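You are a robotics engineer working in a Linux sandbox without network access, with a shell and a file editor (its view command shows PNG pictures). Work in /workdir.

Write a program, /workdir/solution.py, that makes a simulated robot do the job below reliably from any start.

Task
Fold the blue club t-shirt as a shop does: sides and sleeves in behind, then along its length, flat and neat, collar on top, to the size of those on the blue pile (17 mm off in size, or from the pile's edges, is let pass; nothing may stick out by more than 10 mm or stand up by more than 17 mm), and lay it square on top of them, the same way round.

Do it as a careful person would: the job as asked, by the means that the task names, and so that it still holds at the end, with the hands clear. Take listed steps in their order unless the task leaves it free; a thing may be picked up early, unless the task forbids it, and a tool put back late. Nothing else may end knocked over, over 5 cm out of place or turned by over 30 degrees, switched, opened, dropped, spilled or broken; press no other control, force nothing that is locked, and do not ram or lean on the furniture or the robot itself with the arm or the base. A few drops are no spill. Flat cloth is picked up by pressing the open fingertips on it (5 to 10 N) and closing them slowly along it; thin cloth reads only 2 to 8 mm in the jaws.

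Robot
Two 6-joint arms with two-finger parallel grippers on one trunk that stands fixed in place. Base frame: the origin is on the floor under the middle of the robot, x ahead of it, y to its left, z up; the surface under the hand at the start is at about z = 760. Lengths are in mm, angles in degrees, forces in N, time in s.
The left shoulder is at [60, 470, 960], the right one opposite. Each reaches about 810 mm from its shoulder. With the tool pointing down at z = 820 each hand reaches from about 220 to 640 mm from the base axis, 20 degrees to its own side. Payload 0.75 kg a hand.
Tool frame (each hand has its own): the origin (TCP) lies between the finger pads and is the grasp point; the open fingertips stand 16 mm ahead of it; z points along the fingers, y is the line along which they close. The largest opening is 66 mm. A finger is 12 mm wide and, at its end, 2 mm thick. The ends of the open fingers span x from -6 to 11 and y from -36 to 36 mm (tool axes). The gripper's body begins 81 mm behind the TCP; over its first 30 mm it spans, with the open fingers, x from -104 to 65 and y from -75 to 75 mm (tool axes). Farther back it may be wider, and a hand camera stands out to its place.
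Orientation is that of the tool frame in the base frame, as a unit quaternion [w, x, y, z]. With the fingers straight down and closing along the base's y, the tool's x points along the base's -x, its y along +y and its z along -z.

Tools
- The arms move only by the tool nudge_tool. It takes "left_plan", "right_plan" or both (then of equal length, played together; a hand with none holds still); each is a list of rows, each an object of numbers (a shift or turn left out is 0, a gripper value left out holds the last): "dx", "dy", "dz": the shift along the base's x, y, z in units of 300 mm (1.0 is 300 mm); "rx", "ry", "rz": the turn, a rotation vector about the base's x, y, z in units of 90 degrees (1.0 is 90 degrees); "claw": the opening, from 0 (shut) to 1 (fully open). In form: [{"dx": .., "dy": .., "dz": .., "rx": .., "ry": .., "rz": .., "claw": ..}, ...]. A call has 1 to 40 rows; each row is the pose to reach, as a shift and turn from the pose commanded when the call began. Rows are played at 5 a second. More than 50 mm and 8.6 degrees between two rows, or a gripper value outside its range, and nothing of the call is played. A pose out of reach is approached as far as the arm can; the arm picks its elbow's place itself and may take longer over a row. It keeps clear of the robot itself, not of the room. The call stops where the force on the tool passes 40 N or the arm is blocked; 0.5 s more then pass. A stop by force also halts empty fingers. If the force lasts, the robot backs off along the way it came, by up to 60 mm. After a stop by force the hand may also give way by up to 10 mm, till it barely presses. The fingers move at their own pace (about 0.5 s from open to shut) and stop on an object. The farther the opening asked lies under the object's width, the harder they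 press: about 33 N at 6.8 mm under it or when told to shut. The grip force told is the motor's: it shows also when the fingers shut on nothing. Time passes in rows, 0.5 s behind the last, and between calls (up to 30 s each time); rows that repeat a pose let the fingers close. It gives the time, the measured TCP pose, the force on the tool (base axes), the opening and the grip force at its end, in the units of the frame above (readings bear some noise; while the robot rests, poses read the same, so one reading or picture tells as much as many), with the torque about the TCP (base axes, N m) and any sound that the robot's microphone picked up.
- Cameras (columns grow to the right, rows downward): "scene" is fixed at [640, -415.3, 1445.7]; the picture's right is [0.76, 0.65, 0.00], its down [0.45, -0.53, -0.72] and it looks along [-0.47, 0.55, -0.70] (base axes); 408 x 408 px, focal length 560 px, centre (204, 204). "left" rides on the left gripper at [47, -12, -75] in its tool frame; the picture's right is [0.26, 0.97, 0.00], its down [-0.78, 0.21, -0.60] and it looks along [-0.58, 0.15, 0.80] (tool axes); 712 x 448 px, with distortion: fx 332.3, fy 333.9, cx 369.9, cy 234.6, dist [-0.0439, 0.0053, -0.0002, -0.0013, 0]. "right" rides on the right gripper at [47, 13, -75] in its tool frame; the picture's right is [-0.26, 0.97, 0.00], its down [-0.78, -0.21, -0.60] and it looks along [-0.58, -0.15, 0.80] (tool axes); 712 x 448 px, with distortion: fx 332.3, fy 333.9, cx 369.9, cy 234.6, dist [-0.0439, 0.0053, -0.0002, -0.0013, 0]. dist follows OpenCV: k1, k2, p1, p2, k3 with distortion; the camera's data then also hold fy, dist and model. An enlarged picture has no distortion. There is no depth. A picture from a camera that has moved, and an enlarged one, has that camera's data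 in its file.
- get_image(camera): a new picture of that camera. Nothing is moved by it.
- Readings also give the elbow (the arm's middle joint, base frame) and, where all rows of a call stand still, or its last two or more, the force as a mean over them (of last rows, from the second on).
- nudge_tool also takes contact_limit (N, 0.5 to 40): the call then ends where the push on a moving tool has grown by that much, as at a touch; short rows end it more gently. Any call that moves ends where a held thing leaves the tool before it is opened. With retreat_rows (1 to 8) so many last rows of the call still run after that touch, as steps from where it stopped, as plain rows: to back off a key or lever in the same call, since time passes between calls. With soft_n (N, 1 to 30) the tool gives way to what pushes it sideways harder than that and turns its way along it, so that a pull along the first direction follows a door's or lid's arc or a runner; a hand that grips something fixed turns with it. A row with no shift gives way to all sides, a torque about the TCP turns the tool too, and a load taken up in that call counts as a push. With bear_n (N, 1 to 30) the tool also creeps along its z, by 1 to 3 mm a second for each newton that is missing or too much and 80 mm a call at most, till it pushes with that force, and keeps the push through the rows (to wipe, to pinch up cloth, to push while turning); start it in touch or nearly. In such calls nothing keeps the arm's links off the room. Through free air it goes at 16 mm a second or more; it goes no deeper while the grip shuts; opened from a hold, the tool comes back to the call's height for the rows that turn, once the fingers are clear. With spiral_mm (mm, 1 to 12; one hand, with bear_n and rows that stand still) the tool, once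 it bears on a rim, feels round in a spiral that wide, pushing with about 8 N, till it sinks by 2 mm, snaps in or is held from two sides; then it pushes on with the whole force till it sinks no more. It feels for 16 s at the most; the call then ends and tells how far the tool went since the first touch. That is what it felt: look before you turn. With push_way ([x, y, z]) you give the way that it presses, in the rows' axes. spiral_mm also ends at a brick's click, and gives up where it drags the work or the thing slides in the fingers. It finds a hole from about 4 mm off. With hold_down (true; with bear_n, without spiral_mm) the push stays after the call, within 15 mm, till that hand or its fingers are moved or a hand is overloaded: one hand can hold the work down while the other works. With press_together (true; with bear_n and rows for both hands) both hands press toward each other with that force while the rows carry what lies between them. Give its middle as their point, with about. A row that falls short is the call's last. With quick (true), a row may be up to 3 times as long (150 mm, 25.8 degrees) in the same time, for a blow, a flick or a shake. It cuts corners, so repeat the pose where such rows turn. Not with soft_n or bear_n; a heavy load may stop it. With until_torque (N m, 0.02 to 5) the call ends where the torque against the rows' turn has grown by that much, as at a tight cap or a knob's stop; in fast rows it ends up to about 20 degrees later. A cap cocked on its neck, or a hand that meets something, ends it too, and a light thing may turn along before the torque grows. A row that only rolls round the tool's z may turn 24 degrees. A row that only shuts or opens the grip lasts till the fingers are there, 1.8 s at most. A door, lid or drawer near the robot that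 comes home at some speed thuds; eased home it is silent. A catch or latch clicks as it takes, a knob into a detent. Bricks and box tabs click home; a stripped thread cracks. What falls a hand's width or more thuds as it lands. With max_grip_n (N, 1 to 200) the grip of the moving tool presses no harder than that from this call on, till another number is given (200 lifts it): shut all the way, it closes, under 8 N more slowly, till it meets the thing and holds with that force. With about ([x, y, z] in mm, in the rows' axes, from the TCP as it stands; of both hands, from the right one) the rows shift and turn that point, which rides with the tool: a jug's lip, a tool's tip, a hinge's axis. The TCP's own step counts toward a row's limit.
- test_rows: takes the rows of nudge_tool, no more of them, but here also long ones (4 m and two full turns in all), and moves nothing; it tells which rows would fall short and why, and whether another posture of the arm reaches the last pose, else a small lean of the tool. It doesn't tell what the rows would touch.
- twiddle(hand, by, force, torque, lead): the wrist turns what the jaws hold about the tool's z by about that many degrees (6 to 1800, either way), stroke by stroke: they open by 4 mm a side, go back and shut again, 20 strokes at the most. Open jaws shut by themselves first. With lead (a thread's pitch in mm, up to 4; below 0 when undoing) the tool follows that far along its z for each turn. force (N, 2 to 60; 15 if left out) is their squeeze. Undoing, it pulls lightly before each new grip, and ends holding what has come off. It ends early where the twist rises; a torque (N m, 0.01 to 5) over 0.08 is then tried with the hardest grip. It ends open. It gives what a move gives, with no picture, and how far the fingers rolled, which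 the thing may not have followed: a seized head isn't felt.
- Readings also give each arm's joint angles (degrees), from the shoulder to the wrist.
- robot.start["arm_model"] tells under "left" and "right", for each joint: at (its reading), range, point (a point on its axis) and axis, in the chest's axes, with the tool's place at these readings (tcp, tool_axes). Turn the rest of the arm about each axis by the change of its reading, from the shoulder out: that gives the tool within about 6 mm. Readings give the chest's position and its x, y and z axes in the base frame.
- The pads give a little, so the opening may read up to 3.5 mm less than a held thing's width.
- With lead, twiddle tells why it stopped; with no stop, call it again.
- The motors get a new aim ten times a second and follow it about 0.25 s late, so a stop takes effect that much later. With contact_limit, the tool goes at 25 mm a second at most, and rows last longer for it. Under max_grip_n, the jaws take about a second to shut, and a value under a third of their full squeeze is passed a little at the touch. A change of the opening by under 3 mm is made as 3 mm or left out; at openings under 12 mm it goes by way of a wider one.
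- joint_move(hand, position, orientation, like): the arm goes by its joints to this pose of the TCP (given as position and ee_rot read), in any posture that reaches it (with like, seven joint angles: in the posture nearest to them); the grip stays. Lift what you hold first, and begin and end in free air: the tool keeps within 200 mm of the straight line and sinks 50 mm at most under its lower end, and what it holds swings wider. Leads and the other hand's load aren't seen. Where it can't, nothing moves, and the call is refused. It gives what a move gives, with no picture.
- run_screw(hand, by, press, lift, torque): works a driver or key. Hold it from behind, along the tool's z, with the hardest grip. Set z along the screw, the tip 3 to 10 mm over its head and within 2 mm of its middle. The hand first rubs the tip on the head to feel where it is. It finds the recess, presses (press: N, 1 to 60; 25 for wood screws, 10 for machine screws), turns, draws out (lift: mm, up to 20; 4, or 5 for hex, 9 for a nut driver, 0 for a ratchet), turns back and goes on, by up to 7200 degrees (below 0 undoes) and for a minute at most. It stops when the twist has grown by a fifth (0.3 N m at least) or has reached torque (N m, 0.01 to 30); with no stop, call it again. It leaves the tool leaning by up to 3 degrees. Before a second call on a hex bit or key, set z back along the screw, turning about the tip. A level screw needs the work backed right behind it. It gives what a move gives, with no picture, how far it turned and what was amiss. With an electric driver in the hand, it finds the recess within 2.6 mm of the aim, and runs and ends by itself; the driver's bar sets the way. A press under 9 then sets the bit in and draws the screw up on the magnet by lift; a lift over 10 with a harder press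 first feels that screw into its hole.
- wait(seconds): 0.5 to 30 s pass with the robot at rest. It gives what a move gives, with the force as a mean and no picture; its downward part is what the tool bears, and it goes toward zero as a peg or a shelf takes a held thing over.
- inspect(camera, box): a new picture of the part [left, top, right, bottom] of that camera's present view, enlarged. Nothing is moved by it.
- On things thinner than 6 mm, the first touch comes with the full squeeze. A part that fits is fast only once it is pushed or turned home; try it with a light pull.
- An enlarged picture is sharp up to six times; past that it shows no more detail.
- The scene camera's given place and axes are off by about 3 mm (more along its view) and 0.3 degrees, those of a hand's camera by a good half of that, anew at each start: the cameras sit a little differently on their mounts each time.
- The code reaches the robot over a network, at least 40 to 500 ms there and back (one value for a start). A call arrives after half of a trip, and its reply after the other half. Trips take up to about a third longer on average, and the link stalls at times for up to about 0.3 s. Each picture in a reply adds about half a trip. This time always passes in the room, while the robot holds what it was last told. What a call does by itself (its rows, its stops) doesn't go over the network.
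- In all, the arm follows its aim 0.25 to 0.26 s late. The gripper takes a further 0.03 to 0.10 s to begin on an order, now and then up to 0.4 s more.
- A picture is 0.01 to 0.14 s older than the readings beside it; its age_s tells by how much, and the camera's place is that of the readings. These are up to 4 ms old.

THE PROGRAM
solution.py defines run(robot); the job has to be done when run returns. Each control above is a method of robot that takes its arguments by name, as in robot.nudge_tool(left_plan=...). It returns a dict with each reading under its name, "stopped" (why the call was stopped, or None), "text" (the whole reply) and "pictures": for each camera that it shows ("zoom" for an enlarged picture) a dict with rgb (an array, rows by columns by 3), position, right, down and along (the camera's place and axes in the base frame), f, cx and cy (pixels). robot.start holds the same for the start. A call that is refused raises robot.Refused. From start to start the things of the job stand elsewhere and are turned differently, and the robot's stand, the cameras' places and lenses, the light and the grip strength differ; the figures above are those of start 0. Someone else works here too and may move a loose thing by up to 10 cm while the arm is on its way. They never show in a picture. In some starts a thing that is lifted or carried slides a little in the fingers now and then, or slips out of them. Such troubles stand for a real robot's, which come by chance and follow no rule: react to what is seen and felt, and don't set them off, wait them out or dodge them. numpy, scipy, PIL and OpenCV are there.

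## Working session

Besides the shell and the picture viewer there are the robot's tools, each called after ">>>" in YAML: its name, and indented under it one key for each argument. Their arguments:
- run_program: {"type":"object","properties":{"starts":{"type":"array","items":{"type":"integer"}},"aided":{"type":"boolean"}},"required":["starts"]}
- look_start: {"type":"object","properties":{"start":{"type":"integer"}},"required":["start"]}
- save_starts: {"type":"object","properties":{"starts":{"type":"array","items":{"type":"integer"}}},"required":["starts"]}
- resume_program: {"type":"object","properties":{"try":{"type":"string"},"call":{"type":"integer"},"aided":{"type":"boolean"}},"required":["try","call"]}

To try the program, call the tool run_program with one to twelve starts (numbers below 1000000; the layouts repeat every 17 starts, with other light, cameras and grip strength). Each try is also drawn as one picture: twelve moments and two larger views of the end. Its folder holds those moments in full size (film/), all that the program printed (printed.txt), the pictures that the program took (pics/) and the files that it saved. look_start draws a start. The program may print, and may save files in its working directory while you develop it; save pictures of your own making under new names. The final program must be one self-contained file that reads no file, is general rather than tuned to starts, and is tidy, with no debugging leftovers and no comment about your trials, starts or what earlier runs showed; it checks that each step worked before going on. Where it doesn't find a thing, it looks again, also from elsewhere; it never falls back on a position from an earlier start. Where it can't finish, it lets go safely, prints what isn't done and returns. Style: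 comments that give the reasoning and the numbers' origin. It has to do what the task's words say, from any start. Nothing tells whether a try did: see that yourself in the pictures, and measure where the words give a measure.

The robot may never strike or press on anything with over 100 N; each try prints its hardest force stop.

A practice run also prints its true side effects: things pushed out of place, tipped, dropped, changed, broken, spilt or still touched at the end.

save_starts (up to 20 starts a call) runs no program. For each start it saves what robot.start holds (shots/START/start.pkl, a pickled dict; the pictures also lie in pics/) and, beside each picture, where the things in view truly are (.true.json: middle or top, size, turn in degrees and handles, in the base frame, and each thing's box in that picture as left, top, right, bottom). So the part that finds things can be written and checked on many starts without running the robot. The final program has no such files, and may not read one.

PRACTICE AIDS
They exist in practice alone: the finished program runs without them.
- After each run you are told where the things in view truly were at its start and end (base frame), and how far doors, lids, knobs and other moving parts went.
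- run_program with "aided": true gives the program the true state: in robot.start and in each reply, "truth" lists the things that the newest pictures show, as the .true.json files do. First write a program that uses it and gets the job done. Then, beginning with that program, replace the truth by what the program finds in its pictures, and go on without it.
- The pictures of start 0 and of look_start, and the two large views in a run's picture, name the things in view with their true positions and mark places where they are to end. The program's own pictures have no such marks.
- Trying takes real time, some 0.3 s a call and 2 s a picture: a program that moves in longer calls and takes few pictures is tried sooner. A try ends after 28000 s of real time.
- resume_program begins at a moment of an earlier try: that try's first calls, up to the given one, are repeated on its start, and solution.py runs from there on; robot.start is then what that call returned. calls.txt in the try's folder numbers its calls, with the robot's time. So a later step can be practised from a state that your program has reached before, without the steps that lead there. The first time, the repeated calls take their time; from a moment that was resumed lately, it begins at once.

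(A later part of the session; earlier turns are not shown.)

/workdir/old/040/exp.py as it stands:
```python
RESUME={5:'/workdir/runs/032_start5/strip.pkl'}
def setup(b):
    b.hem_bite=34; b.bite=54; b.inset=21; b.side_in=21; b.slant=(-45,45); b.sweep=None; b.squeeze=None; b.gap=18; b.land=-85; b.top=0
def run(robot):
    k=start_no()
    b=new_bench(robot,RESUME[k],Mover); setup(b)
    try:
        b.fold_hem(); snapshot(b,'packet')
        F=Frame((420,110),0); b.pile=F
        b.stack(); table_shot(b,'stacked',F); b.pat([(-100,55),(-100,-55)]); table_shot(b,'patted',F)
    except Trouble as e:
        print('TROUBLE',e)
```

```bash
cd /workdir && for k in 0 11 13 14; do echo "== $k"; grep -B6 -A1 'TROUBLE in push' runs/042_start$k/log.txt | cut -c1-330 | sed 's/real=[0-9]* //' | head -30; done
```

```text
== 0
   #149 t=333.0 n=9  l:[390.2, 328.2, 834.2] w=64.0 F=[1.8, -1.1, 3.5] 
DBG low True [395.5 325.4 822.1] -0.3232183611163434
   #151 t=334.9 n=1  l:[388.0, 327.9, 801.8] w=64.0 F=[0.9, -0.3, 2.9] 
DBG low True [393.6 326.5 789.4] -0.33493997480629106
   #153 t=336.9 n=2  l:[388.9, 318.0, 777.1] w=63.4 F=[-10.6, 6.8, 10.0] 
   #154 t=338.4 n=7  l:[401.5, 307.3, 775.9] w=66.0 F=[6.5, -4.1, -1.5] stops so far: 1, the hardest at 40 N | stopped in row 4 (left hand): the force on the tool passed its limit at 40 N (the readings are from after the stop); the commanded pose is now the measured one
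TROUBLE in push a move was stopped: stopped in row 4 (left hand): the force on the tool passed its limit at 40 N (the readings are from after the stop); the commanded pose is now the measured one
   #155 t=339.9 n=4  l:[393.2, 347.0, 897.8] w=65.8 F=[0.4, -0.6, -4.9] stops so far: 1, the hardest at 40 N
--
   #205 t=445.2 n=13  l:[270.9, 153.3, 833.8] w=66.0 F=[0.7, 0.3, 3.0] stops so far: 1, the hardest at 40 N
DBG low False [269.  157.4 815.9] 0.9569291215500203
   #207 t=447.1 n=1  l:[270.0, 152.6, 800.4] w=66.0 F=[-0.9, -1.5, 3.1] stops so far: 1, the hardest at 40 N
DBG low False [269.  157.  783.1] 0.569233324521588
   #209 t=448.7 n=2  l:[277.5, 149.4, 781.4] w=66.0 F=[-2.7, 5.6, 3.4] stops so far: 1, the hardest at 40 N
   #210 t=450.6 n=11  l:[286.0, 148.7, 780.2] w=65.8 F=[-0.2, 1.7, 1.5] stops so far: 2, the hardest at 43 N | stopped in row 6 (left hand): the force on the tool passed its limit at 43 N (the readings are from after the stop); the commanded pose is now the measured one
TROUBLE in push a move was stopped: stopped in row 6 (left hand): the force on the tool passed its limit at 43 N (the readings are from after the stop); the commanded pose is now the measured one
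   #211 t=452.1 n=4  l:[256.3, 139.7, 905.2] w=66.0 F=[0.1, -0.6, -4.3] stops so far: 2, the hardest at 43 N
--
   #235 t=490.5 n=12  l:[574.5, -54.8, 798.2] w=66.0 F=[1.5, -3.9, 18.9] left hand out of reach, approached as far as the arm can: row 3 (row 3: joint 2 at its end (1 is at the shoulder); short by 9.0 mm and 2.0 degrees) | stops so far: 2, the hardest at 43 N [46.3, 67.5, 0.0, 39.5, -6.2, 25.4, 0.1]
   #236 t=491.4 n=9  l:[574.1, -52.4, 797.7] w=66.0 F=[12.4, -14.9, 20.8] left hand out of reach, approached as far as the arm can: row 1 (row 1: joint 2 at its end (1 is at the shoulder); short by 33.0 mm and 6.0 degrees) | stops so far: 2, the hardest at 43 N [46.3, 67.3, 0.0, 39.5, -7.3, 26.3, 1.6]
   #237 t=492.3 n=9  l:[571.3, -48.8, 795.5] w=66.0 F=[15.1, -20.2, 22.9] left hand out of reach, approached as far as the arm can: row 1 (row 1: joint 2 at its end (1 is at the shoulder); short by 9.0 mm and 3.0 degrees) | stops so far: 2, the hardest at 43 N [46.3, 66.9, 0.0, 40.0, -7.2, 27.9, 0.9]
   #238 t=493.2 n=8  l:[566.3, -43.4, 790.7] w=66.0 F=[9.5, -13.6, 23.6] left hand out of reach, approached as far as the arm can: row 1 (row 1: joint 2 at its end (1 is at the shoulder); short by 8.0 mm and 3.0 degrees) | stops so far: 2, the hardest at 43 N [46.5, 66.7, 0.0, 40.1, -7.7, 30.9, -0.4]
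   #239 t=494.4 n=7  l:[555.1, -32.0, 780.4] w=65.5 F=[7.9, -10.2, 24.8] left hand out of reach, approached as far as the arm can: row 2 (row 2: joint 2 at its end (1 is at the shoulder); short by 17.0 mm and 7.0 degrees) | stops so far: 2, the hardest at 43 N [47.0, 66.6, 0.0, 39.8, -9.2, 37.5, -3.4]
   #240 t=496.5 n=5  l:[521.7, 3.3, 782.2] w=65.8 F=[7.8, -7.7, 3.4] stops so far: 3, the hardest at 43 N | stopped in row 5 (left hand): the force on the tool passed its limit at 40 N (the readings are from after the stop); the commanded pose is now the measured one
TROUBLE in push a move was stopped: stopped in row 5 (left hand): the force on the tool passed its limit at 40 N (the readings are from after the stop); the commanded pose is now the measured one
   #241 t=498.0 n=4  l:[544.7, -19.0, 897.8] w=62.8 F=[3.0, -3.1, -3.6] stops so far: 3, the hardest at 43 N
== 11
   #189 t=535.3 n=13  l:[262.5, 179.5, 833.9] w=66.0 F=[1.6, -0.4, 3.1] 
DBG low True [261.  181.  815.2] 0.5235142163086955
   #191 t=537.8 n=1  l:[264.5, 173.7, 805.1] w=66.0 F=[-1.4, 0.5, 2.2] 
DBG low True [263.7 175.7 786.8] 0.06778199012541095
   #193 t=540.4 n=2  l:[269.4, 177.4, 782.0] w=65.5 F=[-5.5, 7.7, 7.6] 
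   #194 t=542.2 n=7  l:[273.8, 176.2, 782.1] w=66.0 F=[1.3, -1.0, 0.3] stops so far: 1, the hardest at 44 N | stopped in row 4 (left hand): the force on the tool passed its limit at 44 N (the readings are from after the stop); the commanded pose is now the measured one
TROUBLE in push a move was stopped: stopped in row 4 (left hand): the force on the tool passed its limit at 44 N (the readings are from after the stop); the commanded pose is now the measured one
   #195 t=544.0 n=4  l:[242.7, 173.9, 899.8] w=66.0 F=[0.3, 0.9, -3.1] stops so far: 1, the hardest at 44 N
--
   #226 t=613.4 n=13  l:[242.4, 322.1, 836.4] w=66.0 F=[1.6, -0.8, 3.7] stops so far: 1, the hardest at 44 N
DBG low True [238.5 323.  817.8] 0.22891157744226828
   #228 t=616.2 n=1  l:[249.2, 314.9, 807.9] w=66.0 F=[0.5, -2.0, 3.1] stops so far: 1, the hardest at 44 N
DBG low True [247.  316.4 789.7] -0.3566043995246496
   #230 t=618.8 n=2  l:[250.4, 320.6, 781.8] w=65.5 F=[-8.9, 5.7, 14.5] stops so far: 1, the hardest at 44 N
   #231 t=620.4 n=7  l:[251.7, 320.8, 782.0] w=65.6 F=[-3.3, 4.7, 8.4] stops so far: 2, the hardest at 47 N | stopped in row 3 (left hand): the force on the tool passed its limit at 47 N (the readings are from after the stop); the commanded pose is now the measured one
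TROUBLE in push a move was stopped: stopped in row 3 (left hand): the force on the tool passed its limit at 47 N (the readings are from after the stop); the commanded pose is now the measured one
   #232 t=622.2 n=4  l:[222.4, 320.8, 903.5] w=66.0 F=[0.6, 0.7, -4.1] stops so far: 2, the hardest at 47 N
== 13
   #191 t=416.0 n=11  l:[323.0, 332.0, 839.6] w=65.9 F=[1.3, -0.5, 3.1] 
DBG low True [318.9 333.4 820.6] 0.33278304683565263
   #193 t=417.6 n=1  l:[329.5, 328.1, 806.8] w=65.9 F=[-3.7, 2.4, 3.0] 
DBG low False [326.8 331.9 789.2] 0.24947893548317412
   #195 t=419.2 n=2  l:[334.7, 326.9, 780.6] w=65.9 F=[-3.8, 1.8, 3.6] 
   #196 t=420.5 n=9  l:[336.8, 326.1, 780.2] w=65.2 F=[-1.3, 0.0, 7.2] stops so far: 1, the hardest at 58 N | stopped in row 4 (left hand): the force on the tool passed its limit at 58 N (the readings are from after the stop); the commanded pose is now the measured one
TROUBLE in push a move was stopped: stopped in row 4 (left hand): the force on the tool passed its limit at 58 N (the readings are from after the stop); the commanded pose is now the measured one
   #197 t=422.0 n=4  l:[306.3, 329.1, 904.8] w=62.3 F=[-0.2, -0.2, -4.8] stops so far: 1, the hardest at 58 N
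--
   #202 t=433.4 n=11  l:[324.6, 331.1, 833.7] w=65.2 F=[1.0, -0.7, 2.7] stops so far: 1, the hardest at 58 N
DBG low True [318.7 333.1 814.9] -0.11158312971255488
   #204 t=435.1 n=1  l:[330.1, 326.4, 800.3] w=65.2 F=[-2.6, 0.4, 3.6] stops so far: 1, the hardest at 58 N
DBG low False [326.  330.4 783. ] 0.058965962145854374
   #206 t=436.5 n=2  l:[336.8, 326.2, 781.9] w=65.2 F=[-4.9, 1.5, 1.9] stops so far: 1, the hardest at 58 N
   #207 t=438.6 n=9  l:[372.8, 321.1, 779.7] w=64.8 F=[-0.5, -1.1, 5.2] stops so far: 2, the hardest at 58 N | stopped in row 7 (left hand): the force on the tool passed its limit at 46 N (the readings are from after the stop); the commanded pose is now the measured one
TROUBLE in push a move was stopped: stopped in row 7 (left hand): the force on the tool passed its limit at 46 N (the readings are from after the stop); the commanded pose is now the measured one
   #208 t=440.1 n=4  l:[345.0, 327.2, 903.5] w=61.6 F=[0.5, 0.7, -5.1] stops so far: 2, the hardest at 58 N
== 14
   #216 t=435.4 n=9  l:[309.6, 332.3, 835.1] w=66.0 F=[1.9, 1.4, 3.7] 
DBG low True [309.7 331.1 818.7] -0.2933826684802143
   #218 t=436.7 n=1  l:[314.1, 330.7, 803.6] w=66.0 F=[-5.5, 2.1, 1.8] 
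DBG low True [312.8 329.8 787.8] 0.21924657252645796
   #220 t=438.6 n=2  l:[324.7, 327.9, 779.7] w=66.0 F=[-5.7, 3.3, 2.2] 
   #221 t=440.1 n=9  l:[335.7, 322.8, 778.3] w=65.7 F=[1.0, -1.2, 5.3] stops so far: 1, the hardest at 50 N | stopped in row 5 (left hand): the force on the tool passed its limit at 50 N (the readings are from after the stop); the commanded pose is now the measured one
TROUBLE in push a move was stopped: stopped in row 5 (left hand): the force on the tool passed its limit at 50 N (the readings are from after the stop); the commanded pose is now the measured one
   #222 t=441.5 n=4  l:[305.3, 334.5, 900.8] w=66.0 F=[-1.7, -2.2, -3.8] stops so far: 1, the hardest at 50 N
```

```bash
cd /workdir && for k in 8 0 14; do echo "== $k"; sed -n '/^strip truth/,/DBG hem hold/p' runs/042_start$k/log.txt | cut -c1-420 | sed 's/real=[0-9]* //' | sed -n '3,12p'; done
```

```text
== 8
DBG strip [380.7   5. ] 272 widths [166.  177.  178.  181.  181.  181.5 175. ] hem [ -6.5 -12.5  -7.5  -8.  -13. ] collar [411.  416.  421.5 427.5 420.5 418.  416.  415.  417.  421.  418. ]
   #78 t=230.1 n=18  l:[303.4, 1.3, 848.5] w=65.8 F=[-3.8, 10.6, 1.0] r:[445.8, 1.4, 840.9] w=66.0 F=[-10.2, -12.9, -0.4] 
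   #81 t=234.1 n=2  l:[298.0, -1.4, 800.7] w=34.0 F=[-1.0, -1.4, 3.5] r:[449.9, 1.0, 800.2] w=34.0 F=[-2.4, -2.5, 2.8] 
   #82 t=235.2 n=2  l:[298.2, -0.5, 798.7] w=34.0 F=[-3.2, 9.5, 5.5] r:[450.1, 0.9, 794.2] w=34.0 F=[-10.5, -15.2, 1.9] left hand out of reach, approached as far as the arm can: row 1 (row 1: the arm would meet the robot's body; short by 6.0 mm and 0.0 degrees) [73.4, 43.3, 0.0, 79.7, -34.2, 56.3, -84.1] [54.4, 60.9, 0.0, 41.8, -13.1, 70.0, 57.8]
   #83 t=236.3 n=1  l:[298.2, -0.5, 798.6] w=34.0 F=[-3.2, 9.8, 6.0] r:[450.8, 2.0, 796.4] w=34.0 F=[-9.0, -12.7, 1.4] left hand out of reach, approached as far as the arm can: row 1 (row 1: the arm would meet the robot's body; short by 6.0 mm and 0.0 degrees) [73.4, 43.3, 0.0, 79.6, -34.2, 56.3, -84.1] [54.4, 61.0, 0.0, 41.3, -13.1, 70.2, 57.9]
   #84 t=237.5 n=2  l:[298.3, -0.6, 798.6] w=34.0 F=[-3.4, 9.1, 6.3] r:[450.1, 2.6, 781.3] w=34.0 F=[-10.6, -14.0, 3.1] left hand out of reach, approached as far as the arm can: row 1 (row 1: the arm would meet the robot's body; short by 17.0 mm and 1.0 degrees) [73.4, 43.3, 0.0, 79.6, -34.2, 56.3, -84.1] [54.4, 62.7, 0.0, 40.8, -12.9, 69.5, 57.9]
   #85 t=238.6 n=1  l:[298.3, -0.6, 798.6] w=34.0 F=[-4.7, 8.3, 5.7] r:[451.4, 3.4, 778.3] w=34.0 F=[-10.8, -14.5, 3.1] left hand out of reach, approached as far as the arm can: row 1 (row 1: the arm would meet the robot's body; short by 26.0 mm and 2.0 degrees) [73.4, 43.3, 0.0, 79.6, -34.2, 56.3, -84.1] [54.4, 63.7, 0.0, 39.2, -13.1, 70.2, 57.9]
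   #86 t=239.9 n=1  l:[298.3, -0.7, 798.5] w=0.0 F=[-2.0, 6.1, 7.2] r:[451.9, 3.2, 778.4] w=2.5 F=[-6.5, -9.8, 3.9] 
DBG pinch {'left': (array([-2.2,  2.7, 25. ]), 0.0, -178, 28), 'right': (array([ 1.9, -0.4,  3.7]), 2.5, 2, 16)}
   #87 t=241.2 n=1  l:[298.3, -0.7, 798.5] w=34.0 F=[-2.2, 5.4, 5.8] r:[450.8, 4.4, 778.6] w=33.6 F=[-5.9, -10.0, 3.0] 
== 0
DBG strip [399.    5.5] 274 widths [156.  167.5 175.5 177.  182.5 186.  180. ] hem [ 1.   1.5  2.   2.5 -0.5] collar [401.  400.5 401.5 403.5 408.  411.5 415.5 422.5 431.  421.5 415. ]
   #112 t=259.7 n=17  l:[325.4, -14.6, 852.6] w=66.0 F=[-4.8, 11.1, 0.2] r:[459.0, -0.9, 851.6] w=65.5 F=[-11.4, -15.2, -0.1] 
   #115 t=263.2 n=2  l:[325.1, -11.7, 805.4] w=33.9 F=[0.7, -1.1, 2.9] r:[461.1, -1.4, 803.2] w=33.6 F=[-9.3, -13.6, 1.1] 
   #116 t=264.3 n=2  l:[328.3, -17.9, 796.8] w=33.9 F=[-3.4, 10.6, 2.5] r:[458.5, 7.6, 803.0] w=33.6 F=[-11.1, -16.1, 1.8] 
   #117 t=265.2 n=2  l:[327.9, -17.7, 791.0] w=33.9 F=[-3.4, 9.8, 3.8] r:[458.2, 8.2, 791.4] w=33.6 F=[-12.3, -14.9, 2.0] left hand out of reach, approached as far as the arm can: row 1 (row 1: the arm would meet the robot's body; short by 6.0 mm and 0.0 degrees) [72.0, 49.7, 0.0, 69.9, -37.0, 60.0, -86.2] [54.2, 61.7, 0.0, 41.2, -13.7, 67.1, 47.7]
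   #118 t=266.1 n=1  l:[328.0, -17.8, 791.0] w=33.9 F=[-2.5, 9.1, 3.5] r:[462.6, 5.4, 784.1] w=33.6 F=[-12.4, -15.9, 1.7] left hand out of reach, approached as far as the arm can: row 1 (row 1: the arm would meet the robot's body; short by 14.0 mm and 2.0 degrees) [72.0, 49.7, 0.0, 69.9, -37.0, 60.0, -86.2] [53.8, 63.6, 0.0, 38.7, -13.8, 68.5, 47.5]
   #119 t=267.2 n=1  l:[328.0, -18.8, 790.9] w=2.2 F=[-4.3, 10.1, 3.5] r:[463.0, 5.0, 784.2] w=1.6 F=[-9.6, -11.6, 1.6] 
DBG pinch {'left': (array([ 0.8, -1.4, 14.5]), 2.2, -176, 28), 'right': (array([0.9, 0.7, 1.3]), 1.6, 9, 12)}
DBG hem hold [14.4 11.4] [-63.9  65.9] laid [386.6 207.1] 273.521509582325 top 412.258064516129
== 14
DBG strip [392.6   5.7] 273 widths [165.  168.  170.5 169.5 166.5 170.5 176.5] hem [  0.5  -2.5  -6.   -6.5 -11. ] collar [411.  418.  427.5 417.5 415.5 410.5 411.  413.5 419.  423.5 410. ]
   #78 t=194.6 n=18  l:[316.2, -5.5, 849.1] w=65.7 F=[-4.7, 11.9, 0.1] r:[457.7, 1.6, 839.1] w=66.0 F=[-9.9, -13.2, 0.4] 
   #81 t=197.6 n=2  l:[315.7, -2.7, 797.9] w=34.1 F=[-0.4, -1.7, 3.0] r:[460.3, 2.2, 794.3] w=34.5 F=[-11.5, -14.8, 1.8] 
   #82 t=198.6 n=2  l:[315.6, -6.2, 788.9] w=34.1 F=[-2.0, 12.1, 2.4] 
   #83 t=199.3 n=2  l:[315.6, -6.4, 788.9] w=34.1 F=[-2.8, 11.9, 2.7] r:[460.1, 2.2, 785.5] w=34.5 F=[-12.1, -16.1, 2.3] left hand out of reach, approached as far as the arm can: row 1 (row 1: the arm would meet the robot's body; short by 12.0 mm and 1.0 degrees) [71.0, 46.6, 0.0, 74.5, -30.8, 57.2, -87.6] [53.7, 63.9, 0.0, 37.7, -13.0, 70.6, 55.2]
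   #84 t=200.2 n=1  l:[315.6, -6.5, 788.9] w=34.1 F=[-2.7, 10.9, 2.3] r:[461.2, 3.5, 781.3] w=34.6 F=[-12.2, -14.3, 5.4] left hand out of reach, approached as far as the arm can: row 1 (row 1: the arm would meet the robot's body; short by 19.0 mm and 1.0 degrees) [71.0, 46.6, 0.0, 74.5, -30.8, 57.2, -87.6] [53.7, 64.4, 0.0, 37.4, -13.1, 70.0, 55.2]
   #85 t=201.2 n=1  l:[315.8, -7.2, 789.0] w=0.0 F=[-0.9, 5.9, 4.5] r:[463.8, 2.7, 781.3] w=2.9 F=[-3.5, -5.1, 5.4] 
DBG pinch {'left': (array([ 1.2,  1.6, 19.2]), 0.0, -177, 28), 'right': (array([ 2.8, -0.1,  7.5]), 2.9, 3, 16)}
   #86 t=202.6 n=1  l:[315.8, -7.0, 788.8] w=34.1 F=[-2.2, 12.3, 3.3] r:[463.1, 3.1, 782.1] w=33.7 F=[-3.2, -4.6, 0.6] 
   #87 t=203.8 n=3  l:[315.0, -9.6, 872.3] w=34.1 F=[0.1, 1.1, -4.8] r:[465.0, -2.6, 864.8] w=33.8 F=[0.2, -0.1, -4.3] 
```

```bash
cd /workdir && ls && wc -l src/*.py xlib.py exp.py 2>/dev/null; cat mk.sh
```

```text
crop.py
exp.py
fake.py
lib0.py
mk.sh
mont.py
o0.py
off.py
old
old_c_arm.py
old_c_arm2.py
old_xlib.py
pics
probe.py
runs
seq.py
shots
solution.py
src
st.sh
start0
t1.py
t10.py
t11.py
t12.py
t13.py
t14.py
t15.py
t16.py
t17.py
t18.py
t19.py
t2.py
t20.py
t21.py
t22.py
t23.py
t24.py
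t3.py
t4.py
t5.py
t6.py
t7.py
t8.py
t9.py
t_body.py
t_lag.py
t_map.py
t_reach.py
t_survey.py
v
xlib.py
   65 src/a_head.py
  241 src/b_view.py
  383 src/c_arm.py
  243 src/d_sight.py
   67 src/dbg.py
  167 src/e_cloth.py
  270 src/f_fold.py
  172 src/g_pile.py
  103 xlib.py
   24 exp.py
 1735 total
#!/bin/bash
# builds the practice program: library + debugging aids + experiment
cd /workdir; cat src/[a-z]_*.py src/dbg.py xlib.py ${1:-exp.py} > solution.py; python3 -c "import ast;ast.parse(open('/workdir/solution.py').read())"; date
```

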